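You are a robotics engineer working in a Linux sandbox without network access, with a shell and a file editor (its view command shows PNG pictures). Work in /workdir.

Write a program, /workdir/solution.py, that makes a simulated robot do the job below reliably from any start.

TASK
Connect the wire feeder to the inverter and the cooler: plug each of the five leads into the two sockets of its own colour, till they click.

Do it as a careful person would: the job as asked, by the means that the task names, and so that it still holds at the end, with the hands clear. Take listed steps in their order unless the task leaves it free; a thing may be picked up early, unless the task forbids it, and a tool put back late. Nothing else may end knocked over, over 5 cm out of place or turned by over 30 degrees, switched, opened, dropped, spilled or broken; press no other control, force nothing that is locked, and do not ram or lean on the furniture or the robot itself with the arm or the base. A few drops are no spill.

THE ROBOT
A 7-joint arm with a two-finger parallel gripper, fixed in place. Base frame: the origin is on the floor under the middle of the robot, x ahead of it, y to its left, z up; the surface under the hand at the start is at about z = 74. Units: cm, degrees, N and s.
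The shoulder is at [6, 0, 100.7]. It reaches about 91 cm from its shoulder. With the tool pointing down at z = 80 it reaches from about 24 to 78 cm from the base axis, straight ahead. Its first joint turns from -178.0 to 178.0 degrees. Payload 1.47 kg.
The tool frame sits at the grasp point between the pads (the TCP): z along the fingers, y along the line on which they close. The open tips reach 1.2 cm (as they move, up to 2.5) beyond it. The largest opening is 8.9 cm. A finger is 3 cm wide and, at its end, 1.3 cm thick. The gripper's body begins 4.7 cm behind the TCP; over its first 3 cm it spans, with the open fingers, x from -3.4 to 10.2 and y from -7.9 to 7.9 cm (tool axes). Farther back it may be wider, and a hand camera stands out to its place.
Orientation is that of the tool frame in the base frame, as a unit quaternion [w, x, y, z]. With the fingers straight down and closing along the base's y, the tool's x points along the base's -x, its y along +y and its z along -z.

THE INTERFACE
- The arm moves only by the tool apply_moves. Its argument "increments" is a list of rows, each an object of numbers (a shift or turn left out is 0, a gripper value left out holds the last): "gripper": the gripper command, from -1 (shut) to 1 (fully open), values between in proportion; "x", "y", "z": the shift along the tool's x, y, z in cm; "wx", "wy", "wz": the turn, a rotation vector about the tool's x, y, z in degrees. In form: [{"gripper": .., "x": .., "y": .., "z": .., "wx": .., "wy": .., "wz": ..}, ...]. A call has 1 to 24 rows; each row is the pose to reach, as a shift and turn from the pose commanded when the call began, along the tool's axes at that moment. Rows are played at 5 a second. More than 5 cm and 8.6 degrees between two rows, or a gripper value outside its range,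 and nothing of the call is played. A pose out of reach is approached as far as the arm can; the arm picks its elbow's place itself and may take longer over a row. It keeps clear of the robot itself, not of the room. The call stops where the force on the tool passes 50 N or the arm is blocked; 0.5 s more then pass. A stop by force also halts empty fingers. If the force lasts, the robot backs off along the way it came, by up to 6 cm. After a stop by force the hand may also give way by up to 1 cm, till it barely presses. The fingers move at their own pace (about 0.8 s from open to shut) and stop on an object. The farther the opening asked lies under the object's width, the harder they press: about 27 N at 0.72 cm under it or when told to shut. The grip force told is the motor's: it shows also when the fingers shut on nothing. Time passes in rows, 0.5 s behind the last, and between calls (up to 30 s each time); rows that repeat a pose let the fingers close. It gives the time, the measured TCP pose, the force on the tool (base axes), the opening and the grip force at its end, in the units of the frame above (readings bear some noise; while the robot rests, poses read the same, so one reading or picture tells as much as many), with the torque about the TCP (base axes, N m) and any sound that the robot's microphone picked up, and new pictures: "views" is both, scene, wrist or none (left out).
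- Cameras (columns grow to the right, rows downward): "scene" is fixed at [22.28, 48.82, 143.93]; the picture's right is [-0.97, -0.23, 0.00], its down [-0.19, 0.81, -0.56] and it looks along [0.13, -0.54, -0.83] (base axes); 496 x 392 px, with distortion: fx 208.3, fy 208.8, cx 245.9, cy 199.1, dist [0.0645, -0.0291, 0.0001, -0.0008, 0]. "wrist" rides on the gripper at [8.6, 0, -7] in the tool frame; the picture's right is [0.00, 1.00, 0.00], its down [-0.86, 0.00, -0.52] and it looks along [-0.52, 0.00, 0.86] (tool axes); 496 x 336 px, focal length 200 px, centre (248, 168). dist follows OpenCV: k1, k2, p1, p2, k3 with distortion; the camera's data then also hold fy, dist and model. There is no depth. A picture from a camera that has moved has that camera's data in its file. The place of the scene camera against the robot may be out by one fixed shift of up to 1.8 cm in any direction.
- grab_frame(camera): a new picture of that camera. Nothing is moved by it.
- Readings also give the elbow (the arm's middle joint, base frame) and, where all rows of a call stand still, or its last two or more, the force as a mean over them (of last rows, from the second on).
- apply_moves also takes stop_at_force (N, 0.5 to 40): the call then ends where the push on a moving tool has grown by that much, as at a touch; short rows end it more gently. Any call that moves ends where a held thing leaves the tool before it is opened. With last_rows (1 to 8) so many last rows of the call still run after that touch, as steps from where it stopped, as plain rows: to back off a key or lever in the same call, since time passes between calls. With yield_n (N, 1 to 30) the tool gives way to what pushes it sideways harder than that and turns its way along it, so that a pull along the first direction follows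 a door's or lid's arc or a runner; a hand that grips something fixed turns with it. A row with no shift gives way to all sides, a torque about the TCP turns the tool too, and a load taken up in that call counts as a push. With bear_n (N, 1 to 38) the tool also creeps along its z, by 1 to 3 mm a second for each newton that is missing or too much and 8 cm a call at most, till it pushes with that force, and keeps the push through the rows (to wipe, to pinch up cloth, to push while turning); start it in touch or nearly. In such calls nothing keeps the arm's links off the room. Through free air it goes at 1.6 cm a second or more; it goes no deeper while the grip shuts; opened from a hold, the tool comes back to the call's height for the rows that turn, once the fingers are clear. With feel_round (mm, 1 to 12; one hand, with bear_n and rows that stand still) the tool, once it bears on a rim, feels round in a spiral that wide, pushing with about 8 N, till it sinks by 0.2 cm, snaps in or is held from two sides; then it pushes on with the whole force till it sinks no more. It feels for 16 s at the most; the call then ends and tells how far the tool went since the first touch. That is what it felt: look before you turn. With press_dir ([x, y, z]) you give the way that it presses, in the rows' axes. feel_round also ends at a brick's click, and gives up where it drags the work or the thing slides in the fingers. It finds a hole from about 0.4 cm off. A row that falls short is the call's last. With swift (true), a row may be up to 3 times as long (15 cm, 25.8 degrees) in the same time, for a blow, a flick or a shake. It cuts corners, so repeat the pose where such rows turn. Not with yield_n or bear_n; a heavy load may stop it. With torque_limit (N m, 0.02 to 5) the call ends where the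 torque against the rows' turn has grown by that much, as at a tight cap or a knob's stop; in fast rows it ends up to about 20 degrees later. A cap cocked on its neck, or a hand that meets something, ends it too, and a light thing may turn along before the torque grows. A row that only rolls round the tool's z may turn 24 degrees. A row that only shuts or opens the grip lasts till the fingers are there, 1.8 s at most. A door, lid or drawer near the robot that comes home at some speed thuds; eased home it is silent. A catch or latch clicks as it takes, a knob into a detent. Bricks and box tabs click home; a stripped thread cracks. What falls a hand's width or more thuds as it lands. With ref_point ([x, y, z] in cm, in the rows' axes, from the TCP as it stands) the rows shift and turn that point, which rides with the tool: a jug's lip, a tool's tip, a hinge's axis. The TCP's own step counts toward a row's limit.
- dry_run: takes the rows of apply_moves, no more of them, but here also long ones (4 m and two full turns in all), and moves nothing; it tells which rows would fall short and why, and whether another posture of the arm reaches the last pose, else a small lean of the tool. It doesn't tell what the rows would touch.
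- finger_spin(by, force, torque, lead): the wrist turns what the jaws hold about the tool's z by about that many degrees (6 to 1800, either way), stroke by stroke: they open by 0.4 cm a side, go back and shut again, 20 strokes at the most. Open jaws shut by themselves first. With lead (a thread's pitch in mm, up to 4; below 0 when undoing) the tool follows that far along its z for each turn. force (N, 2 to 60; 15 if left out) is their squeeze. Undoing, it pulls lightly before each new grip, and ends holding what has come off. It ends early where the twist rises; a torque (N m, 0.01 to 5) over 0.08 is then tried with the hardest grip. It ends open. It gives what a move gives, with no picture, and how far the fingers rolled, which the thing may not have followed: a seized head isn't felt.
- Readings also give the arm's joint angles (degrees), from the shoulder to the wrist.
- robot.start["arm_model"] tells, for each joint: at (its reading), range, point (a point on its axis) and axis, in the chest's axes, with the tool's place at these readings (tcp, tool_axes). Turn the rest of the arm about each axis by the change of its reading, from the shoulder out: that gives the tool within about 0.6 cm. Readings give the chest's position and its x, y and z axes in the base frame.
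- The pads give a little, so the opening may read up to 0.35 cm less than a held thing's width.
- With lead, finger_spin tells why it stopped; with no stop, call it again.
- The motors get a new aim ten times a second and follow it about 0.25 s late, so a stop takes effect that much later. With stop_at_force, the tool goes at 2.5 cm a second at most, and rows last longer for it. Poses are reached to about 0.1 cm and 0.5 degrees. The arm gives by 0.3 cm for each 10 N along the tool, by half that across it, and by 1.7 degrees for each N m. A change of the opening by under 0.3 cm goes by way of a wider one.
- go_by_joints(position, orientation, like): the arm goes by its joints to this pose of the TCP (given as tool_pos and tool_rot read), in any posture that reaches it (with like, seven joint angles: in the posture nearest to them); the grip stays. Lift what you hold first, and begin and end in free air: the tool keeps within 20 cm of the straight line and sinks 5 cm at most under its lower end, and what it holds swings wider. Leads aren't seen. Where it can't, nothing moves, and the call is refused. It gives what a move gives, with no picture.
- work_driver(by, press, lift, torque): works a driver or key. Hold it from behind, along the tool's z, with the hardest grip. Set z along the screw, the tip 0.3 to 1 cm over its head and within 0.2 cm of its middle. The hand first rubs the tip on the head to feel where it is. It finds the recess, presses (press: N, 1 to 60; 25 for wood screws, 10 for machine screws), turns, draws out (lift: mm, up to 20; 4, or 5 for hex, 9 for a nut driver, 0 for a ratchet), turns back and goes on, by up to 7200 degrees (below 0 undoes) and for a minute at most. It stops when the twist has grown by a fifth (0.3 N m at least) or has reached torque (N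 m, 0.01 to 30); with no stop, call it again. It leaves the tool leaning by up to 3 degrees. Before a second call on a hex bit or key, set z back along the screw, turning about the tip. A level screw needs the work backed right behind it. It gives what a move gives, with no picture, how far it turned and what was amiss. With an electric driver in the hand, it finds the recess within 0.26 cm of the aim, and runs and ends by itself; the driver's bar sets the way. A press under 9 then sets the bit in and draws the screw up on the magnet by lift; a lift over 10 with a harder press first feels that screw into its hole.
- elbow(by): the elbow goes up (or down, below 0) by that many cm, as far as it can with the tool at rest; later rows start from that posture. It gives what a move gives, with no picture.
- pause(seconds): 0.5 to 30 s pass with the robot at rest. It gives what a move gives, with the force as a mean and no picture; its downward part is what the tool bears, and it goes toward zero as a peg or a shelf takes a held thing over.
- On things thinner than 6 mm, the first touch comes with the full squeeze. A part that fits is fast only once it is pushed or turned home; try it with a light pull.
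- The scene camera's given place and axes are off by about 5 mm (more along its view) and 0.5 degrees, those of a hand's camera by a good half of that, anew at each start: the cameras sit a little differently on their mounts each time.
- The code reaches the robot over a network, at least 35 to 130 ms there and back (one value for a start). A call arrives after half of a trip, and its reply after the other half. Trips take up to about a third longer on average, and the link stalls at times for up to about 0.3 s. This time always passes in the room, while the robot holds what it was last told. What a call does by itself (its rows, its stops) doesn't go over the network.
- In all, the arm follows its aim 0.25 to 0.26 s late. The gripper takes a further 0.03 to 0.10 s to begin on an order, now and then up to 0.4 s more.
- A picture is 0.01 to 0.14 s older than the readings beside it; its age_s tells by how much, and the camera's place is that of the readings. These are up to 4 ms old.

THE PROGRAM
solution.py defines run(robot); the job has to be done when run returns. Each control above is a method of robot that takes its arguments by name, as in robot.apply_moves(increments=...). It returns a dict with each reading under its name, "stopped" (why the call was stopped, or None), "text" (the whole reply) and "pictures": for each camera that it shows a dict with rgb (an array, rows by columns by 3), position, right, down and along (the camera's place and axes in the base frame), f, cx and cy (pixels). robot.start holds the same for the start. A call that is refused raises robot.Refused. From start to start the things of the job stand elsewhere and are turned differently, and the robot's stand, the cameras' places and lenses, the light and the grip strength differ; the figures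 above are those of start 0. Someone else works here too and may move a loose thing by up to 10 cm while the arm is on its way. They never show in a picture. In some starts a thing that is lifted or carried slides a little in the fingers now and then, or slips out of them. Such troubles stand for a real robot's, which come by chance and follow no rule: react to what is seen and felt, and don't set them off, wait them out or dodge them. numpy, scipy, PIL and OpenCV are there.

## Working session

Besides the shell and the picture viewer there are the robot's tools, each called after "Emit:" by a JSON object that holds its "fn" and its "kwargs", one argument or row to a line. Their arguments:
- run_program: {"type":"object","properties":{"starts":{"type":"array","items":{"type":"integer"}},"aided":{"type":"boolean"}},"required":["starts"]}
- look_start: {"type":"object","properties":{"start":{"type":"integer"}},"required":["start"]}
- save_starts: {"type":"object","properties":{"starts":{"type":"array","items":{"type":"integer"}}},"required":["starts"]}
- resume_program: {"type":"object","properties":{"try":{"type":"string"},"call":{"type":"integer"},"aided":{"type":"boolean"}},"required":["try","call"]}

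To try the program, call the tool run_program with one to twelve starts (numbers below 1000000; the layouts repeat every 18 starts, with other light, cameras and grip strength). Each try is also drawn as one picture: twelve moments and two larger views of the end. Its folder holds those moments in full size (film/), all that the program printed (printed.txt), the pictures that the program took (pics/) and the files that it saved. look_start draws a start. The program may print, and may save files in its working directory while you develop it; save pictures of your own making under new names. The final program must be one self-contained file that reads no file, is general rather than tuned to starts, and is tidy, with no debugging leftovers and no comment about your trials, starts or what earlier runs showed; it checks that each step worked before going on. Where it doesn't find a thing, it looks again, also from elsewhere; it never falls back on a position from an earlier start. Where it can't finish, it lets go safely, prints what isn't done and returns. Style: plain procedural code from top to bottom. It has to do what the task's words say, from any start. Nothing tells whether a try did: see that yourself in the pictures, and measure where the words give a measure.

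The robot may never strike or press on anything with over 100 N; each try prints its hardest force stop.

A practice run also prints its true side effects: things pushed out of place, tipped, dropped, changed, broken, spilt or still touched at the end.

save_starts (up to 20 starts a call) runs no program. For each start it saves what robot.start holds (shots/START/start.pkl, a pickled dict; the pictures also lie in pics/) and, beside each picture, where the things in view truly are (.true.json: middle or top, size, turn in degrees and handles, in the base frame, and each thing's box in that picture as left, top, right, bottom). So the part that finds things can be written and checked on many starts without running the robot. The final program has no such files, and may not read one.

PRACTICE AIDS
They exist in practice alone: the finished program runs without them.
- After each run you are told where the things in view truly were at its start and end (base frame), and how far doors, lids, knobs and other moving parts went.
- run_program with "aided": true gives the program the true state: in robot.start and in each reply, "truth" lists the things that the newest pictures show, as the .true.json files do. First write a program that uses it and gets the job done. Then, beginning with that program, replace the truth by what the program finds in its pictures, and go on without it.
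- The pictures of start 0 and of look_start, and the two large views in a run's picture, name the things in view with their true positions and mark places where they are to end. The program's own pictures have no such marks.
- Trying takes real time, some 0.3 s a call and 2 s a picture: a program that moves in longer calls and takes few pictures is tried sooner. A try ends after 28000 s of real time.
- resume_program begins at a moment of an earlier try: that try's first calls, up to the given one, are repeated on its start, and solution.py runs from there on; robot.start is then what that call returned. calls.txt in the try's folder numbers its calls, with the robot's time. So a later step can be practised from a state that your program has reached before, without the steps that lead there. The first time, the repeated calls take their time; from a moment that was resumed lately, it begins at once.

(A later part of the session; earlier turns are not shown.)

View /workdir/tmp/a.png

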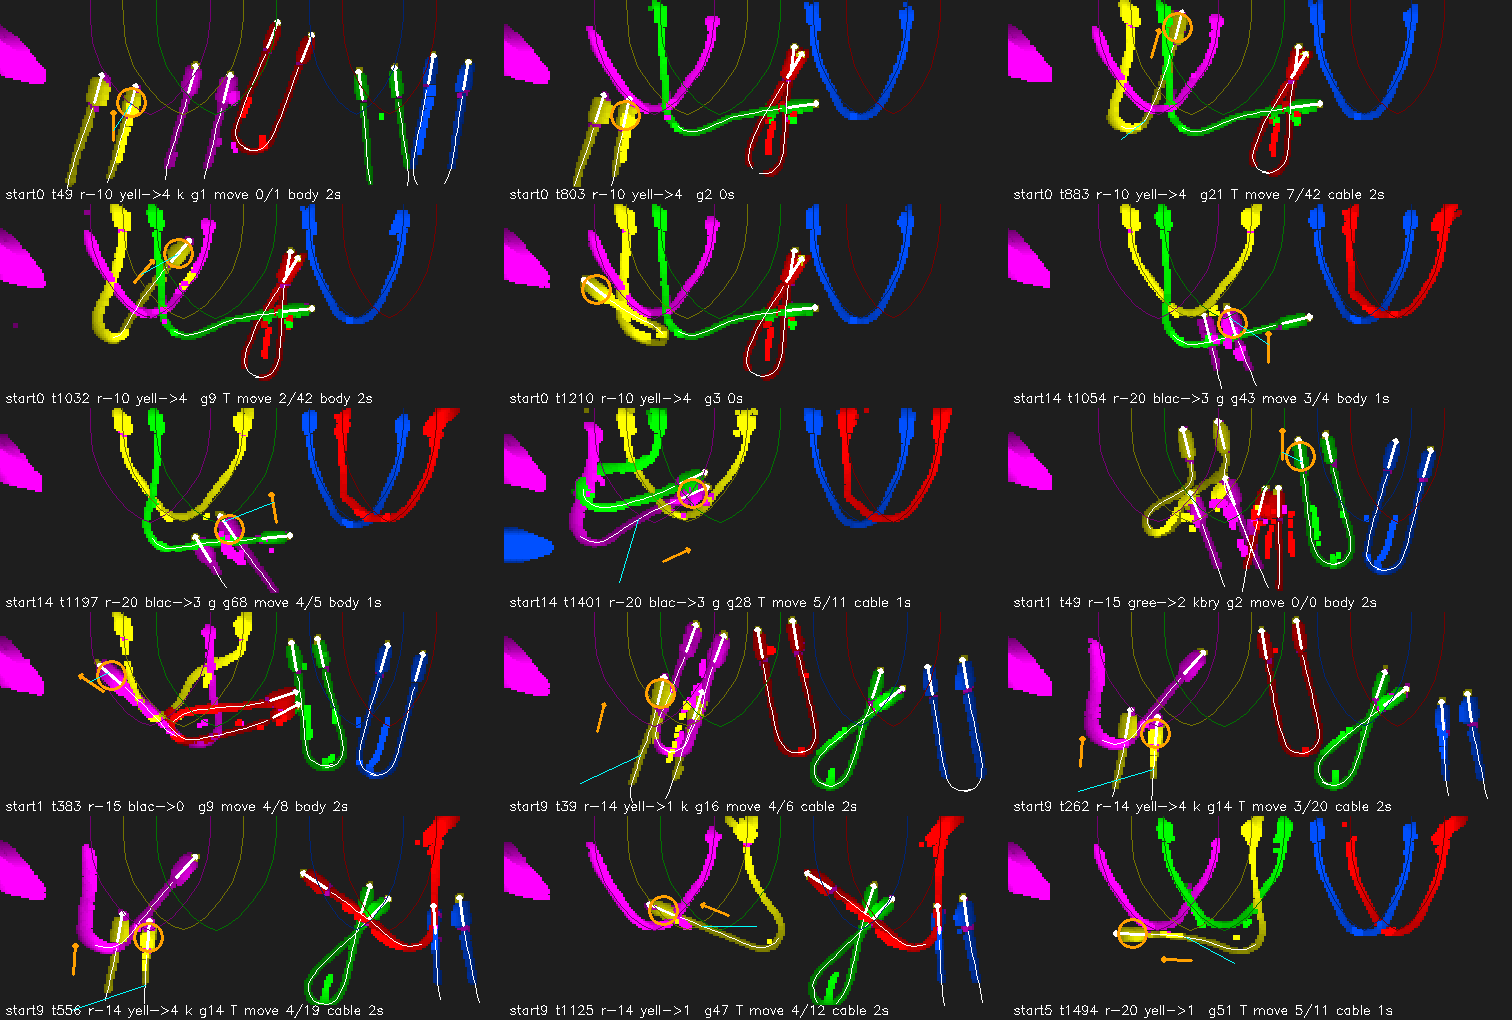

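```bash
cd /workdir && wc -l src/*.py && cat src/a_head.py src/b_arm.py src/c_pic.py
```

```text
   98 src/a_head.py
  179 src/b_arm.py
   61 src/c_pic.py
  127 src/d_sockets.py
   74 src/dev.py
  304 src/e_leads.py
  457 src/f_plan.py
  228 src/g_work.py
   48 src/h_main.py
 1576 total
"""Connect the wire feeder to the inverter and the cooler with the five coloured leads.

Units are cm, degrees and N. Points are in the base frame unless said otherwise.
"""
from collections import Counter
from itertools import combinations, permutations, product
from types import SimpleNamespace

import cv2
import numpy as np
from scipy.optimize import least_squares
from scipy.spatial.transform import Rotation

UP = np.array([0.0, 0.0, 1.0])

# The sockets from left to right, with their rough places along the machines' fronts.
SOCKETS = [("black", -31.0), ("yellow", -25.5), ("green", -20.0),
           ("black", -11.0), ("yellow", -5.5), ("green", 0.0), ("blue", 5.5), ("red", 11.0),
           ("blue", 21.2), ("red", 26.7)]
MACHINES = [(0, 1, 2), (3, 4, 5, 6, 7), (8, 9)]
SOCKET_HEIGHT = 5.0
DISC_RADIUS = 1.97
ROUGH_TABLE_Z = 74.0

# The leads, in the order in which they get least in each other's way.
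COLOURS = ["black", "yellow", "green", "blue", "red"]
HUE = {"yellow": 44, "green": 138, "blue": 221, "red": 2}
EDGE_SATURATION = {"yellow": 0.44, "green": 0.27, "blue": 0.35, "red": 0.37}
PLUG_RADIUS = {"black": 1.1, "yellow": 0.9, "green": 0.84, "blue": 0.84, "red": 0.84}
CABLE_RADIUS = {"black": 0.42, "yellow": 0.27, "green": 0.35, "blue": 0.35, "red": 0.35}
HALF_BODY = 1.88
PIN_LENGTH = 1.2
FERRULE_LENGTH = 1.15
LEAD_LENGTH = 41.0

# The hand.
FULL_OPENING = 8.9
TILT = 21.0


class Trouble(Exception):
    """A step didn't work; the text says why."""


# ---------------------------------------------------------------- geometry

def unit(v):
    return v / np.linalg.norm(v, axis=-1, keepdims=True)


def heading(yaw, pitch=0.0):
    a, b = np.radians(yaw), np.radians(pitch)
    return np.stack([np.cos(a) * np.cos(b), np.sin(a) * np.cos(b), np.sin(b) + 0 * a], axis=-1)


def yaw_of(v):
    return np.degrees(np.arctan2(v[..., 1], v[..., 0]))


def pitch_of(v):
    return np.degrees(np.arcsin(unit(v)[..., 2]))


def wrap(angle):
    return (angle + 180.0) % 360.0 - 180.0


def turn(rotation_vector):
    return cv2.Rodrigues(np.radians(np.asarray(rotation_vector, float)))[0]


def turn_between(axes_from, axes_to):
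    """The rotation vector from one frame to another, in the first one's axes."""
    return np.degrees(Rotation.from_matrix(axes_from.T @ axes_to).as_rotvec())


def tool_axes(yaw, tilt):
    """Fingers down and leaning by tilt towards yaw, with the camera behind them."""
    x, z = -heading(yaw, tilt), heading(yaw, tilt - 90.0)
    return np.column_stack([x, np.cross(z, x), z])


def bench_point(job, side, out, height):
    """The point so far right of the feeder's middle, out from the fronts and over the table."""
    side, out, height = (np.asarray(v, float)[..., None] for v in (side, out, height))
    return job.origin + side * job.right - out * job.inward + height * UP


def bench_coords(job, points):
    d = points - job.origin
    return d @ job.right, -d @ job.inward, d[..., 2]


def set_bench(job, origin, yaw):
    job.origin, job.yaw = np.asarray(origin, float), float(yaw)
    job.inward, job.right = heading(yaw), heading(yaw - 90.0)


# ---------------------------------------------------------------- the arm
# With the camera on the robot's side of the hand, the last joint is near one end of its range
# or the other. "Wind" (+1 or -1) is the end in use; changing it takes almost a full turn.

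def forward(job, joints):
    """The tool's place and axes, and each joint's axis and place, at these joint angles."""
    model = job.arm
    axes, shift = np.eye(3), np.zeros(3)
    spins, pivots = [], []
    for axis, point, rest, angle in zip(model["axis"], model["point"], model["at"], joints):
        spins.append(axes @ axis)
        pivots.append(axes @ point + shift)
        step = turn(np.multiply(axis, angle - rest))
        shift = shift + axes @ (point - step @ point)
        axes = axes @ step
    return (axes @ model["tcp"] + shift + job.chest, axes @ np.transpose(model["tool_axes"]),
            np.array(spins), np.array(pivots) + job.chest)


def azimuth(job, place):
    return yaw_of(place - job.shoulder)


def posture(job, place, axes, wind):
    """Joint angles for a pose, elbow high and far from the limits, and the strain in them."""
    low, high = np.array(job.arm["range"]).T
    toward = azimuth(job, place)
    twist = wrap(yaw_of(axes[:, 1]) - 90.0 - toward)
    swing = wind * np.clip(25.0 - wind * twist, 0.0, 50.0)
    joints = np.array([toward + swing, 25.0, -swing, 120.0, wind * 20.0 + swing, 35.0,
                       wind * min(180.0 - wind * twist, 150.0)])
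    for k in range(60):
        at, at_axes, spins, pivots = forward(job, joints)
        error = np.r_[(place - at) / 30.0, cv2.Rodrigues(axes @ at_axes.T)[0].ravel()]
        jacobian = np.vstack([np.cross(spins, at - pivots).T / 30.0, spins.T])
        inverse = jacobian.T @ np.linalg.inv(jacobian @ jacobian.T + 1e-3 * np.eye(6))
        wish = 0.5 * (np.clip((low + 30 - joints) / 30, 0, None) ** 2
                      - np.clip((joints - high + 30) / 30, 0, None) ** 2)
        wish[:3] += np.cross(spins[:3], pivots[3] - pivots[:3])[:, 2] / 300.0
        step = inverse @ error + (k < 50) * (wish - inverse @ jacobian @ wish)
        step *= 0.2 / max(np.abs(step).max(), 0.2)
        joints = np.clip(joints + np.degrees(step), low + 4, high - 4)
    if np.abs(error).max() > 0.004:
        return joints, np.inf
    return joints, max(0.0, 25.0 - min((joints - low).min(), (high - joints).min()))


def take_reading(job, reply):
    w, x, y, z = reply["tool_rot"]
    job.reply = reply
    job.place = np.array(reply["tool_pos"], float)
    job.axes = Rotation.from_quat([x, y, z, w]).as_matrix()
    job.force = np.array(reply.get("mean force", reply["wrist_force"]), float)
    job.wind = 1 if reply["joint angles"][6] > 0 else -1
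    job.heard.update(str(reply.get("heard") or "").replace(",", " ").split())


def grip_command(opening):
    return float(np.clip(2.0 * opening / FULL_OPENING - 1.0, -1.0, 1.0))


def rows_along(job, poses, step=4.5, degrees=8.0):
    """Rows that lead in straight lines from the present pose through these poses."""
    rows, place, axes = [], job.place, job.axes
    for next_place, next_axes in poses:
        swing = turn_between(axes, next_axes)
        count = int(max(np.linalg.norm(next_place - place) / step,
                        np.linalg.norm(swing) / degrees)) + 1
        for part in np.arange(1, count + 1) / count:
            shift = job.axes.T @ (place + part * (next_place - place) - job.place)
            spin = turn_between(job.axes, axes @ turn(part * swing))
            rows.append(dict(zip(("x", "y", "z", "wx", "wy", "wz"), map(float, np.r_[shift, spin]))))
        place, axes = next_place, next_axes
    return rows


def play(job, rows, **options):
    """Play rows; True if they ran to their end."""
    take_reading(job, job.robot.apply_moves(increments=rows, **options))
    return not job.reply["stopped"] and "out of reach" not in job.reply["text"]


def move(job, place, axes, step=4.5, opening=None, **options):
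    """Move the tool in a straight line; True if it got there."""
    while True:
        rows = rows_along(job, [(place, axes)], step)
        if opening is not None:
            rows[0]["gripper"] = grip_command(opening)
        if len(rows) <= 24:
            return play(job, rows, **options)
        if not play(job, rows[:24], **options):
            return False


def feel_along(job, place, axes, force):
    """Move gently, till this force lasts against the tool; True if it got there."""
    for _ in range(8):
        before = job.place
        if move(job, place, axes, step=2.0, stop_at_force=force):
            return True
        stuck = np.linalg.norm(job.place - before) < 0.25
        if lost_hold(job):
            break
        if job.reply["stopped"]:
            play(job, 3 * (rows_along(job, [(place, axes)], 0.5, 3.0)[:1] if stuck else [{}]))
            if np.linalg.norm(job.force) > 0.85 * force or lost_hold(job):
                break
        elif stuck and not lower_elbow(job):
            break
    return False


def lower_elbow(job):
    """Lower the elbow, which may let the arm reach further; False if it hardly moves."""
    before = job.reply["elbow"][2]
    try:
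        take_reading(job, job.robot.elbow(by=-4.0))
    except job.robot.Refused:
        pass
    return job.reply["elbow"][2] < before - 0.5


def pressing(job):
    return np.linalg.norm(job.force) > 3.5


def lost_hold(job):
    return "left the tool" in str(job.reply["stopped"])


def within_reach(job, poses):
    rows = rows_along(job, poses, step=100.0, degrees=45.0)
    return "fall short" not in job.robot.dry_run(increments=rows)["text"]


def set_fingers(job, opening):
    play(job, [{"gripper": grip_command(opening)}])


def go_by_joints(job, place, axes, wind):
    """Go to a pose in an easy posture; False if the robot finds no way there."""
    x, y, z, w = Rotation.from_matrix(axes).as_quat()
    joints, _ = posture(job, place, axes, wind)
    try:
        take_reading(job, job.robot.go_by_joints(
            position=place.tolist(), orientation=[float(v) for v in (w, x, y, z)], like=joints.tolist()))
    except job.robot.Refused:
        return False
    return True


def home_pose(job, toward, wind, radius=32.0, height=36.0):
    """A pose near the robot and higher than the machines."""
    place = job.shoulder + radius * heading(toward)
    place[2] = job.origin[2] + height
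    return place, tool_axes(toward + 20.0 * wind, 5.0)


def rewind(job, toward, wind):
    """Sort out the arm's posture, high over the bench, for work in this direction."""
    here = azimuth(job, job.place)
    for here, there, radius, height in ((here, toward, 32, 36), (here, here, 40, 44),
                                        (job.yaw, job.yaw, 46, 44), (job.yaw - 20, job.yaw, 36, 40)):
        if not move(job, *home_pose(job, here, job.wind, radius, height)) and job.place[2] < job.origin[2] + 20.0:
            move(job, job.place + UP * (job.origin[2] + 24.0 - job.place[2]), job.axes)
        if go_by_joints(job, *home_pose(job, there, wind, radius, height), wind):
            if there != toward:
                move(job, *home_pose(job, toward, wind))
            return
    raise Trouble("the arm can't change its posture")


def travel(job, place, axes, wind, **options):
    """Take the empty hand through free air to a pose, changing posture first if need be."""
    if wind != job.wind or not within_reach(job, [(place, axes)]):
        rewind(job, azimuth(job, place), wind)
    return move(job, place, axes, **options)


# ---------------------------------------------------------------- pictures

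def colour_maps(view):
    """For each lead's colour a map that is 1 on it, 0.5 at its edge and 0 off it."""
    image = view.rgb.astype(np.float32)
    top = image.max(axis=2)
    grey = (image.min(axis=2) > 0.67 * top) & (top < 245)
    grey &= top >= np.percentile(top[grey], 65)
    view.image = image / np.median(image[grey], axis=0)
    hue, saturation, value = cv2.split(cv2.cvtColor(view.image, cv2.COLOR_RGB2HSV))
    view.maps = {}
    for colour, middle in HUE.items():
        near = np.clip((30.0 - np.abs(wrap(hue - middle))) / 10.0, 0, 1)
        strong = np.clip(0.5 + 0.9 * (saturation / EDGE_SATURATION[colour] - 1.0), 0, 1)
        view.maps[colour] = near * strong * np.clip((value - 0.1) / 0.08, 0, 1)
    ground = cv2.blur(cv2.morphologyEx(cv2.blur(view.image.min(axis=2), (3, 3)), cv2.MORPH_CLOSE,
                                       np.ones((71, 71), np.uint8)), (21, 21))
    view.shade, view.saturation = value / np.maximum(ground, 0.05), saturation
    dark = np.clip(0.5 + (0.52 - view.shade) / 0.36, 0, 1)
    view.maps["black"] = dark * (1.0 - np.maximum.reduce(list(view.maps.values())))


def mount_camera(view, mount):
    """Correct the camera's given pose by the error of its mounting (shift, turn)."""
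    view.place = view.given_place + view.given_axes @ mount[:3]
    view.axes = view.given_axes @ turn(mount[3:])


def project(view, points):
    """Pixels (column, row) of points, and their depths."""
    local = (points - view.place) @ view.axes
    depth = np.maximum(local[..., 2], 0.01)
    return view.centre + view.focal * local[..., :2] / depth[..., None], depth


def sample(image, pixels, outside=0.0):
    flat = np.clip(pixels, -9.0, 9999.0).reshape(-1, 2).astype(np.float32)
    grid = np.resize(flat, (len(flat) // 1024 + 1, 1024, 2))
    values = cv2.remap(image, grid, None, cv2.INTER_LINEAR, borderValue=(outside,) * 3)
    return values.reshape((-1,) + image.shape[2:])[:len(flat)].reshape(pixels.shape[:-1] + image.shape[2:])


def make_view(job, reply):
    shot = reply["pictures"]["wrist"]
    view = SimpleNamespace(
        rgb=shot["rgb"], focal=shot["f"], centre=np.array([shot["cx"], shot["cy"]]),
        given_place=np.array(shot["position"], float),
        given_axes=np.column_stack([shot["right"], shot["down"], shot["along"]]),
        tool_place=job.place, tool_axes=job.axes, opening=reply["grip_width"])
    mount_camera(view, job.mount)
    colour_maps(view)
    return view


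def look_from(job, place, axes, wind):
    """A picture from this pose of the tool, with the fingers wide open."""
    travel(job, place, axes, wind, opening=FULL_OPENING)
    play(job, [{}], views="wrist")
    return make_view(job, job.reply)
```

```bash
cd /workdir && cat src/f_plan.py
```

```text
# ---------------------------------------------------------------- looking over the bench
# The views are given as side, out, height and tilt of the tool.

SURVEY = [(-24, 12, 21, -6), (-9, 21, 21, 8), (9, 11, 22, -8), (25, 20, 21, 5)]
SECOND_LOOK = [(-28, 20, 17, -5), (-16, 11, 17, -8), (0, 22, 17, 0), (15, 19, 17, -10), (29, 12, 17, -8)]
SOCKET_CHECK = [(side, 9, 18, 15) for side in (-27, -16, -3, 11, 24)]


def take_views(job, poses):
    """Labelled pictures from these poses, beginning at the end nearer to the hand."""
    views = []
    if 2 * bench_coords(job, job.place)[0] > poses[0][0] + poses[-1][0]:
        poses = poses[::-1]
    for side, out, height, tilt in poses:
        place = bench_point(job, side, out, height)
        yaw = job.yaw + max(0.0, wrap(azimuth(job, place) - job.yaw))
        views.append(look_from(job, place, tool_axes(yaw, tilt), 1))
    if job.table_end is None:
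        measure_table(job, views)
    for view in views:
        label_view(job, view)
    return views


def close_views(job, point):
    """Pictures of one spot from its left, the robot's side and its right."""
    side, out, _ = bench_coords(job, point)
    side, out = np.clip(side, -25.0, 28.0), np.clip(out, 10.0, 18.0)
    return take_views(job, [(side - 8, out + 1, 14, -4), (side, min(out + 6, 21), 13, 15), (side + 8, out + 1, 14, -4)])


def sockets_of(colour):
    return [k for k, (name, _) in enumerate(SOCKETS) if name == colour]


def free_sockets(job, colour):
    return [k for k in sockets_of(colour) if k not in job.plugged]


def read_scene(job, views, colours):
    """What lies on the bench, and the loose plugs of these colours."""
    hull = carve(job, views, (-50.0, job.table_end + 1.0), (0.0, job.table_depth + 1.0))
    plugs = {colour: find_plugs(job, views, hull, colour, len(free_sockets(job, colour)))
             for colour in colours if free_sockets(job, colour)}
    scene = SimpleNamespace(views=views, matter=hull.points[hull.sure], labels=hull.labels[hull.sure], plugs=plugs)
    for plug in sum(plugs.values(), []):
        plug.obstacles, plug.covers = obstacles(scene, plug), covering(scene, plug)
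    return scene


# ---------------------------------------------------------------- planning grasps
# A cost of 1 is about as bad as a finger's edge brushing a cable, 10 as landing squarely on one.

# The room left between the fingers beside a plug, and how far off its middle they may come down.
FINGER_GAPS = ((1.1, 0.0), (1.1, -0.25), (1.1, 0.25), (0.7, 0.0))


def distance_to_path(points, path):
    """Each point's distance from a line through the path's points."""
    starts, steps = path[:-1], np.diff(path, axis=0)
    offsets = points[:, None] - starts
    share = np.clip((offsets * steps).sum(axis=-1) / np.maximum((steps ** 2).sum(axis=-1), 1e-9), 0, 1)
    return np.linalg.norm(offsets - share[..., None] * steps, axis=-1).min(axis=1)


def outline_mask(view, plug):
    """The pixels that a plug and its own end of the cable cover, with a margin."""
    mask = np.zeros(view.labels.shape, np.uint8)
    along = np.linspace(-HALF_BODY + 0.4, HALF_BODY - 0.4, 9)[:, None]
    cable = np.vstack([plug.centre + (HALF_BODY + PIN_LENGTH) * plug.direction, plug.centre, plug.cable])
    cable = np.concatenate([np.linspace(a, b, 5) for a, b in zip(cable, cable[1:])])
    for points, radius in ((plug.centre + along * plug.direction, PLUG_RADIUS[plug.colour] + 0.35),
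                           (cable, CABLE_RADIUS[plug.colour] + 0.35)):
        for pixel, depth in zip(*project(view, points)):
            if depth > 3.0:
                cv2.circle(mask, tuple(int(v + 1.5) for v in pixel), int(radius * view.focal / depth), 1, -1)
    return mask > 0


def obstacles(scene, plug):
    """The matter that is neither this plug, nor its own end of the cable, nor merely hidden behind them."""
    points, own = scene.matter, scene.labels == label_of(plug.colour)
    along = (points - plug.centre) @ plug.direction
    beside = np.linalg.norm(np.cross(points - plug.centre, plug.direction), axis=1)
    body = (np.abs(along) < HALF_BODY + 0.6) & (beside < PLUG_RADIUS[plug.colour] + np.where(own, 0.6, 0.25))
    ends = (np.abs(along) < HALF_BODY + 1.6) & (beside < 0.8)
    cable = distance_to_path(points, np.vstack([plug.centre, plug.cable])) < np.where(own, 0.95, 0.55)
    sightings = 0
    for view in scene.views:
        index, _ = pixel_index(view, points)
        seen = view.labels.ravel()[index]
        sightings += (seen != HIDDEN) & (~outline_mask(view, plug).ravel()[index] | (~own & (seen == scene.labels)))
    return points[~(body | ends | cable) & (sightings >= 2)]


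def covering(scene, plug):
    """Where other leads lie over a plug or its cable: their matter, and how far behind the plug's middle."""
    path = np.vstack([plug.centre + HALF_BODY * plug.direction, plug.cable])
    marks = np.r_[-HALF_BODY, HALF_BODY + FERRULE_LENGTH + np.arange(len(plug.cable))]
    backs = np.arange(marks[0], marks[-1], 0.2)
    points = np.column_stack([np.interp(backs, marks, column) for column in path.T])
    ways, seen = unit(np.gradient(points, axis=0)), []
    for view in scene.views:
        across = unit(np.cross(ways, view.place - points))[:, None] * np.linspace(-0.6, 0.6, 9)[:, None]
        seen.append(view.labels.ravel()[pixel_index(view, points[:, None] + across)[0]])
    seen, crossings = np.array(seen), []
    broken = ((seen == label_of(plug.colour)).sum(axis=2) < 5.0 * CABLE_RADIUS[plug.colour]) & (backs > marks[1] + 0.4)
    for colour in set(COLOURS) - {plug.colour}:
        matter = scene.matter[scene.labels == label_of(colour)]
        gaps = np.linalg.norm(points[:, None, :2] - matter[:, :2], axis=2)
        crossed = (gaps < 0.3).any(axis=1) & ((np.abs(gaps - 2.5) < 0.8).sum(axis=1) >= 8)
        overlaid = broken & ((seen == label_of(colour)).sum(axis=2) >= 3)
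        for k in np.flatnonzero(crossed)[::-1]:
            above = matter[gaps[k] < 0.3, 2].mean() - points[k, 2]
            near = np.abs(backs - backs[k]) < max(0.6, above) + 0.5
            covered = overlaid[:, near].any(axis=1)
            in_sight = covered | (seen[:, near] != HIDDEN).all(axis=(1, 2))
            if above > 0.5 if backs[k] < marks[1] + 0.4 else covered.sum() >= max(2, 0.65 * in_sight.sum()):
                crossings.append(SimpleNamespace(matter=matter, back=backs[k], point=points[k], way=ways[k]))
                break
    return crossings


def around(points, centre, within):
    return points[np.linalg.norm(points - centre, axis=1) < within]


def hand_depths(points, place, axes, opening):
    """How deep points lie in the way of the fingers, and of the rest of the hand, as it comes down."""
    x, y, z = ((points - place) @ axes).T
    from_tip, beside = finger_reach(opening) - z, np.abs(y) - opening / 2.0
    fingers = np.minimum.reduce([1.7 - np.abs(x), 1.5 - beside, from_tip + 0.1])
    knuckles = np.minimum(1.9 - np.abs(x), np.interp(from_tip, (0, 2.5, 4.5, 7), (-3.5, 0, 2.8, 4)) - np.abs(beside))
    camera = np.minimum.reduce([x - 5.0, 10.6 - x, 3.0 - np.abs(y), -5.8 - z])
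    return fingers, np.maximum(knuckles, camera)


def clash(points, place, axes, opening):
    """The cost of what is in the hand's way."""
    fingers, rest = hand_depths(points, place, axes, opening)
    return np.clip(fingers / 0.6, 0, 1).sum() / 3.0 + np.clip(rest / 0.6, 0, 1).sum() / 25.0


def hand_is_clear(job, place, axes, opening):
    """Whether the hand keeps off the machines, the seated plugs and the things left of the leads."""
    wide = opening / 2.0 + 1.4
    corners = np.vstack([box_corners((-1.5, 1.5), (-wide, wide), (2.5,)), box_corners((-2, 2), (-7, 7), (-4.7,)),
                         box_corners((-3.4,), (-4.5, 4.5), (-4.7,)), box_corners((-5.5,), (-2, 2), (-8,)),
                         box_corners((10.2,), (-3, 3), (-6.3, -10)), box_corners((-6, 6), (-5, 5), (-25,))])
    side, out, height = bench_coords(job, place + corners @ axes.T)
    if out.min() < 0.3 or (side + 0.3 * height).min() < -42.5 or height[4:].min() < 1.5:
        return False
    seated = job.sockets[sorted(job.plugged), None] - np.array([[0.5], [1.7], [2.9]]) * job.inward
    return np.max(hand_depths(seated.reshape(-1, 3), place, axes, opening), initial=-9.0) < -1.2


def backed_off(job, place, axes):
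    """The place back along the tool at which the fingertips are over all the leads."""
    height = place[..., 2:] - job.origin[2]
    return place - axes[:, 2] * np.maximum(11.0 - height, 5.0) / -axes[2, 2]


def cramp(job, place, axes):
    """The cost of having to fold the arm tightly on the way down to a pose."""
    wrist = backed_off(job, place, axes) - 27.0 * axes[:, 2] - job.shoulder
    return np.maximum(22.5 - np.hypot(wrist[..., 0], wrist[..., 1]), 0.0) ** 2 / 2.0


def grip_pose(job, point, yaw, tilt):
    """The pose at which the pads take a point, as deep in the fingers as the table lets them."""
    axes = tool_axes(yaw, tilt)
    lowest = job.origin[2] + 0.12 + 1.5 * abs(axes[2, 0]) - 2.47 * axes[2, 2]
    depth = np.clip((lowest - point[2]) / -axes[2, 2], 1.6, 2.3)
    place = point - depth * axes[:, 2]
    place[2] = max(place[2], lowest)
    return place, axes


def twist_left(job, point, yaw, wind):
    """How much further the wrist may turn with the hand at this point and heading."""
    allowed = np.interp(np.linalg.norm((point - job.shoulder)[:2]), (40.0, 47.0), (0.0, 14.0))
    return wind * wrap(yaw - azimuth(job, point)) + allowed


def wrist_choices(job, point, yaw):
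    """For each wind that can serve, by how much the hand must be askew to this heading."""
    left = {wind: twist_left(job, point, yaw, wind) for wind in (1, -1)}
    return [(wind, wind * max(0.0, -angle)) for wind, angle in left.items() if -28.0 < angle < 135.0]


def rate_grasp(job, points, point, yaw, tilt, **grasp):
    """A grasp at this point with its cost, which is endless where the hand has no room."""
    grasp = SimpleNamespace(**grasp)
    grasp.place, grasp.axes = grip_pose(job, point, yaw, tilt)
    grasp.cost += clash(points, grasp.place, grasp.axes, grasp.opening) + cramp(job, grasp.place, grasp.axes)
    grasp.cost += 8.0 * sum(np.linalg.norm(grasp.place - failed) < 1.0 for failed in job.failed_grasps)
    if not hand_is_clear(job, grasp.place, grasp.axes, grasp.opening):
        grasp.cost = np.inf
    return grasp


def by_cost(choices):
    """The possible ones of these choices, the cheapest first."""
    return sorted((choice for choice in choices if choice.cost < np.inf), key=lambda choice: choice.cost)


def plug_grasps(job, plug, backs, leans, facings=(1,)):
    """The best way for each wind to grip a plug, so far behind its middle and leaning so much to it."""
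    points, grasps, width = around(plug.obstacles, plug.centre, 16.0), [], 2 * PLUG_RADIUS[plug.colour]
    for facing in facings:
        yaw, pitch = yaw_of(facing * plug.direction), pitch_of(facing * plug.direction)
        for wind, askew in wrist_choices(job, plug.centre, yaw):
            grasps += by_cost(
                rate_grasp(job, points, plug.centre - back * plug.direction + aside * heading(yaw + 90.0),
                           yaw + askew, lean + pitch, plug=plug, wind=wind, width=width, on_body=True,
                           back=back, backward=yaw_of(-plug.direction), opening=width + gap + abs(askew) / 15.0,
                           cost=(0.8 * (back - 0.6) ** 2 + 6 * max(0.0, back - 1.3) + 2 * abs(aside)
                                 + 2 * (1.1 - gap) + abs(lean - leans[0]) / 15 + abs(askew) / 8))
                for back, lean, (gap, aside) in product(backs, leans, FINGER_GAPS))[:1]
    return grasps


def cable_grasps(job, plug):
    """The best way to grip the cable at each point behind a plug."""
    points, grasps, width = plug.obstacles, [], 2 * CABLE_RADIUS[plug.colour]
    for k in range(1, len(plug.cable) - 2):
        backward = yaw_of(plug.cable[k + 1] - plug.cable[k - 1])
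        grasps += by_cost(
            rate_grasp(job, points, plug.cable[k], yaw + askew, tilt, plug=plug, wind=wind, width=width,
                       on_body=False, back=HALF_BODY + FERRULE_LENGTH + k, backward=backward,
                       opening=width + 1.3 + abs(askew) / 15.0,
                       cost=3.0 + 0.1 * k + abs(askew) / 4 + tilt / 12 + abs(wrap(yaw - job.yaw)) / 90)
            for yaw, tilt in product((backward, backward + 180.0), (0.0, 12.0))
            for wind, askew in wrist_choices(job, plug.cable[k], yaw))[:1]
    return grasps


def holding(grasp, place, axes):
    """Where the plug is in the tool's frame once the fingers have shut at this pose."""
    centre, direction = (grasp.plug.centre - place) @ axes, grasp.plug.direction @ axes
    if grasp.on_body:
        centre[1] = direction[1] = 0.0
    direction = unit(direction)
    return SimpleNamespace(centre=centre, direction=direction, tip=centre + (HALF_BODY + PIN_LENGTH) * direction,
                           lean=np.degrees(np.arctan2(direction[2], -direction[0])))


def socket_pose(job, held, socket, depth, roll, pitch=0.0):
    """The tool's pose with the held plug's pin so deep in a socket (below 0: before it)."""
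    axes = turn(roll * job.inward) @ tool_axes(job.yaw, held.lean + pitch)
    return job.sockets[socket] + depth * job.inward - axes @ held.tip, axes


def socket_roll(job, socket, wind):
    """The roll about the plug that keeps the last joint in range at a socket, and its cost."""
    twist = wind * wrap(job.yaw - azimuth(job, job.sockets[socket]))
    roll = np.clip(0.8 * (6.0 - twist), 0.0, 22.0)
    return wind * roll, roll / 10 + max(0.0, -16.0 - twist) / 3 if twist > -29.0 else np.inf


def plugging_grasps(job, plug, socket):
    """The grasps with which a plug can go into a socket, the cheapest first."""
    grasps = plug_grasps(job, plug, (0.25, 0.6, 1.0, 1.35, 1.7), (TILT, TILT + 8))
    for grasp in grasps:
        grasp.roll, cost = socket_roll(job, socket, grasp.wind)
        grasp.cost += cost
    return by_cost(grasps)


# ---------------------------------------------------------------- keeping clear of the loops
# A lead with both plugs in hangs over the table as a loop. A plug left under it is hard to get
# at, and one lifted up through it to a socket outside would tie the two leads together.

def loop_path(job, colour):
    """Roughly where a lead's loop hangs, seen from above."""
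    left, right = (SOCKETS[k][1] for k in sockets_of(colour))
    angles = np.linspace(0.0, np.pi, 13)
    across = (1.0 - np.sign(np.cos(angles)) * np.abs(np.cos(angles)) ** 1.4) / 2.0
    return bench_point(job, left + (right - left) * np.r_[0, across, 1], np.r_[0, 3 + 16 * np.sin(angles), 0], 0.0)


def inside_loop(job, colour, points):
    left, right = (SOCKETS[k][1] for k in sockets_of(colour))
    side, out, _ = bench_coords(job, points)
    return np.abs(2 * side - left - right) < (right - left) * (1 - np.clip((out - 3) / 16, 0, 1) ** 2) ** 0.7


def closed_loops(job):
    return [colour for colour in COLOURS if not free_sockets(job, colour)]


def hindrance(job, loops, socket, centres, directions):
    """The cost of plugs for this socket lying inside or under these loops; more, the deeper in they lie."""
    cost = np.zeros(len(centres))
    for colour in loops:
        left, right = sockets_of(colour)
        gap = distance_to_path((centres - 1.2 * directions)[:, :2], loop_path(job, colour)[:, :2])
        cost = np.maximum.reduce([cost, 12.0 * np.clip((4.8 - gap) / 2.0, 0, 1),
                                  inside_loop(job, colour, centres) * (1.5 if left < socket < right else 14.0)])
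    return cost * (1.0 + np.clip((21.0 - bench_coords(job, centres)[1]) / 25.0, 0, 1))


def trap(job, task):
    """The farthest place at which a lead over this plug's would be caught on the way to the socket, or None."""
    way = np.array([task.plug.centre, job.sockets[task.socket] - 5.0 * job.inward, job.sockets[task.socket]])
    return max((cover for cover in task.plug.covers
                if cover.back < HALF_BODY or (distance_to_path(cover.matter[:, :2], way[:, :2]) < 0.6).sum() >= 4),
               key=lambda cover: cover.back, default=None)


def partner_sockets(job, plug):
    """The socket that the lead's other plug is in, as a list of one or none."""
    return job.plugged.intersection(sockets_of(plug.colour))


def in_bounds(job, plug, centres):
    """Whether a plug may be laid at these places: in view, and not pulling at its partner's socket."""
    side, out, _ = bench_coords(job, centres)
    fine = (side > -37.0) & (side < job.table_end - 3.0) & (out > 6.5) & (out < 25.0)
    for socket in partner_sockets(job, plug):
        fine &= np.linalg.norm(centres - job.sockets[socket], axis=1) < 31.0
    return fine


def awkwardness(job, task, centre, yaw):
    """The cost of taking a plug to its socket from this place and heading."""
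    near = around(task.plug.obstacles, centre, 9.0)
    place, axes = grip_pose(job, centre - heading(yaw), yaw, TILT)
    wrist = min((abs(askew) / 5 + socket_roll(job, task.socket, wind)[1]
                 for wind, askew in wrist_choices(job, centre, yaw)), default=np.inf)
    return (min(wrist, 8.0) + cramp(job, place, axes) + clash(near, place, axes, 5.0) / 2
            + clash(near, *grip_pose(job, centre + heading(yaw), yaw, 0.0), 0.0) / 2)


def best_move(job, task, grasp):
    """Where best to take a plug with this grasp, as a list of one move or none.

    A plug that is held by its body and lies free is lifted. Otherwise it is drawn back along the table.
    """
    plug, caught = grasp.plug, trap(job, task)
    lift = grasp.on_body and not caught
    if lift:
        shifts = np.array([a * job.right + b * job.inward for a, b in product(np.arange(-18.0, 19.0, 1.5), repeat=2)])
    else:
        shifts = np.array([length * heading(grasp.backward + aside)
                           for length, aside in product((3, 5, 7, 9, 11, 13), (-70, -45, -20, 0, 20, 45, 70))])
    centres = plug.centre + shifts
    centres[:, 2] = job.origin[2] + PLUG_RADIUS[plug.colour]
    costs = np.abs(np.linalg.norm(shifts, axis=1) - 3.0) / 5 + 40.0 * ~in_bounds(job, plug, centres)
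    turns = np.full(len(shifts), lift * np.clip(wrap(job.yaw - yaw_of(plug.direction)), -25.0, 25.0))
    for socket in partner_sockets(job, plug):
        # Such a plug points away from the bend in its lead, however the hand has turned it.
        bend, anchor = job.sockets[socket] - 20.0 * job.inward, job.sockets[socket] - HALF_BODY * job.inward
        turns = np.clip(wrap(yaw_of(centres - bend) - yaw_of(plug.centre - bend)), -60.0, 60.0)
        slack = max(LEAD_LENGTH - 2.5 - grasp.back, np.linalg.norm(grasp.place - anchor))
        costs += 0.7 * np.maximum(13.0 - np.linalg.norm(centres - bend, axis=1), 0.0)
        costs += 40.0 * (np.linalg.norm(grasp.place + shifts - anchor, axis=1) > slack)
    yaws = yaw_of(plug.direction) + turns
    hindered = hindrance(job, closed_loops(job) + task.loops, task.socket, centres, heading(yaws))
    if caught:
        short = 3.5 - (centres - caught.point) @ caught.way
        hindered = np.maximum(hindered, (short > 0) * (12.0 + 0.8 * short))
    costs += hindered + np.abs(wrap(yaws - job.yaw)) / 30
    held, best = holding(grasp, grasp.place, grasp.axes), SimpleNamespace(cost=np.inf)
    for k in np.argsort(costs)[:300]:
        if grasp.cost + costs[k] >= best.cost or costs[k] >= 40.0:
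            break
        axes = turn(lift * turns[k] * UP) @ grasp.axes
        place = centres[k] - axes @ held.centre if lift else grasp.place + shifts[k]
        if (twist_left(job, place, yaw_of(axes[:, 1]) - 90.0, grasp.wind) > -6.0
                and hand_is_clear(job, place, axes, grasp.opening)):
            passed = [place] if lift else np.linspace(grasp.place, place, 5)[1:] + 1.2 * UP
            cost = (grasp.cost + costs[k] + awkwardness(job, task, centres[k], yaws[k]) + cramp(job, place, axes)
                    + max(clash(plug.obstacles, at, axes, grasp.opening) for at in passed) / 2)
            if cost < best.cost:
                best = SimpleNamespace(cost=cost, grasp=grasp, place=place, axes=axes, lift=lift)
    return by_cost([best])


def possible_moves(job, task):
    """Ways to move a plug to a better spot, the best first."""
    grasps = plug_grasps(job, task.plug, (-1.0, -0.4, 0.2, 0.8, 1.35), (0.0, -14.0, TILT), (1, -1))
    grasps += cable_grasps(job, task.plug)
    return by_cost(move for grasp in grasps if grasp.cost < 25.0 for move in best_move(job, task, grasp))


# ---------------------------------------------------------------- choosing what to do next

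def trailing_cost(job, socket, partner, partner_socket):
    """The cost of where a lead's other plug is dragged to, or pushed, when the first goes into this socket."""
    hand, (side, out, _) = np.sign(partner_socket - socket), bench_coords(job, partner.centre)
    if hand * (side - SOCKETS[socket][1]) > 11.0:
        aside, out, yaw = 17.0, np.clip(6.0 + 0.55 * out, 9.0, 20.0), 60.0
    else:
        aside, out, yaw = 7.0, 4.0, 10.0
    centre = bench_point(job, [SOCKETS[socket][1] + hand * aside], out, 1.0)
    return hindrance(job, closed_loops(job), partner_socket, centre, heading(job.yaw - hand * yaw))[0] / 2.0


def pair_up(job, scene, colour):
    """A lead's loose plugs as tasks, each with its socket and the cost of what it does to its partner."""
    plugs, sockets = scene.plugs[colour], free_sockets(job, colour)
    if len(plugs) < 2:
        return [SimpleNamespace(plug=plug, socket=min(sockets, key=lambda k: np.linalg.norm(job.sockets[k] - plug.centre)),
                                cost=6.0 * (len(sockets) - 1), loops=[]) for plug in plugs]
    length = min(12, *(len(plug.cable) for plug in plugs))
    rightward = np.cross(plugs[0].direction + plugs[1].direction, UP)
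    plugs, tasks = sorted(plugs, key=lambda plug: plug.cable[length - 1] @ rightward), []
    for this, other in ((0, 1), (1, 0)):
        crossing = (other - this) * (SOCKETS[sockets[this]][1] - bench_coords(job, plugs[other].centre)[0])
        cost = np.clip(6.0 + crossing, 0.0, 12.0) + trailing_cost(job, sockets[this], plugs[other], sockets[other])
        tasks.append(SimpleNamespace(plug=plugs[this], socket=sockets[this], cost=cost, loops=[]))
    return tasks


def choose_task(job, scene):
    """The next plug to deal with, or None. If its task names loops, it is to be moved out of their way.

    The leads are done in the order that leaves the fewest plugs to be moved.
    """
    tasks = [task for colour in scene.plugs for task in pair_up(job, scene, colour)]
    colours = [colour for colour in COLOURS if scene.plugs.get(colour)]
    if not tasks:
        return None
    spots = bench_point(job, *np.mgrid[-36:36:1.5, 7:25:1.5].reshape(2, -1), 1.0)
    cramped = cramp(job, spots - job.inward + 2.0 * UP, tool_axes(job.yaw, TILT))
    for task in tasks:
        plug = task.plug
        task.cost += min([12.0] + [grasp.cost for grasp in plugging_grasps(job, plug, task.socket)
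                                   if not trap(job, task)])
        task.cost += 4.0 * any(other.covers for other in scene.plugs[plug.colour])
        effort = (3.5 + job.moves[plug.colour] + np.linalg.norm(spots - plug.centre, axis=1) / 4
                  + cramped + 30.0 * ~in_bounds(job, plug, spots))
        here, there = ({colour: hindrance(job, [colour], task.socket, centres, directions) for colour in COLOURS}
                       for centres, directions in ((plug.centre[None], plug.direction), (spots, job.inward)))
        task.staying, task.leaving = {(): 0.0}, {(): np.inf}
        for count in range(1, len(colours)):
            for loops in combinations(sorted(colours), count):
                task.staying[loops] = max(here[colour][0] for colour in loops)
                task.leaving[loops] = (effort + np.max([there[c] for c in closed_loops(job) + list(loops)], axis=0)).min()

    def earlier(order, task):
        return tuple(sorted(order[:order.index(task.plug.colour)]))

    def order_cost(order):
        return (min(task.cost for task in tasks if task.plug.colour == order[0]) / 2.0 + 2.0 * job.setbacks[order[0]]
                - 10.0 * (len(free_sockets(job, order[0])) == 1) + 0.3 * COLOURS.index(order[0])
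                + sum(min(task.staying[earlier(order, task)], task.leaving[earlier(order, task)]) for task in tasks))

    order = min(permutations(colours), key=order_cost)
    in_the_way = [task for task in tasks if task.plug.colour != order[0] and task.staying[order[:1]] > 3.0
                  and task.leaving[earlier(order, task)] < task.staying[earlier(order, task)]]
    for task in in_the_way:
        task.loops = list(earlier(order, task))
    return min(in_the_way or [task for task in tasks if task.plug.colour == order[0]], key=lambda task: task.cost)
```

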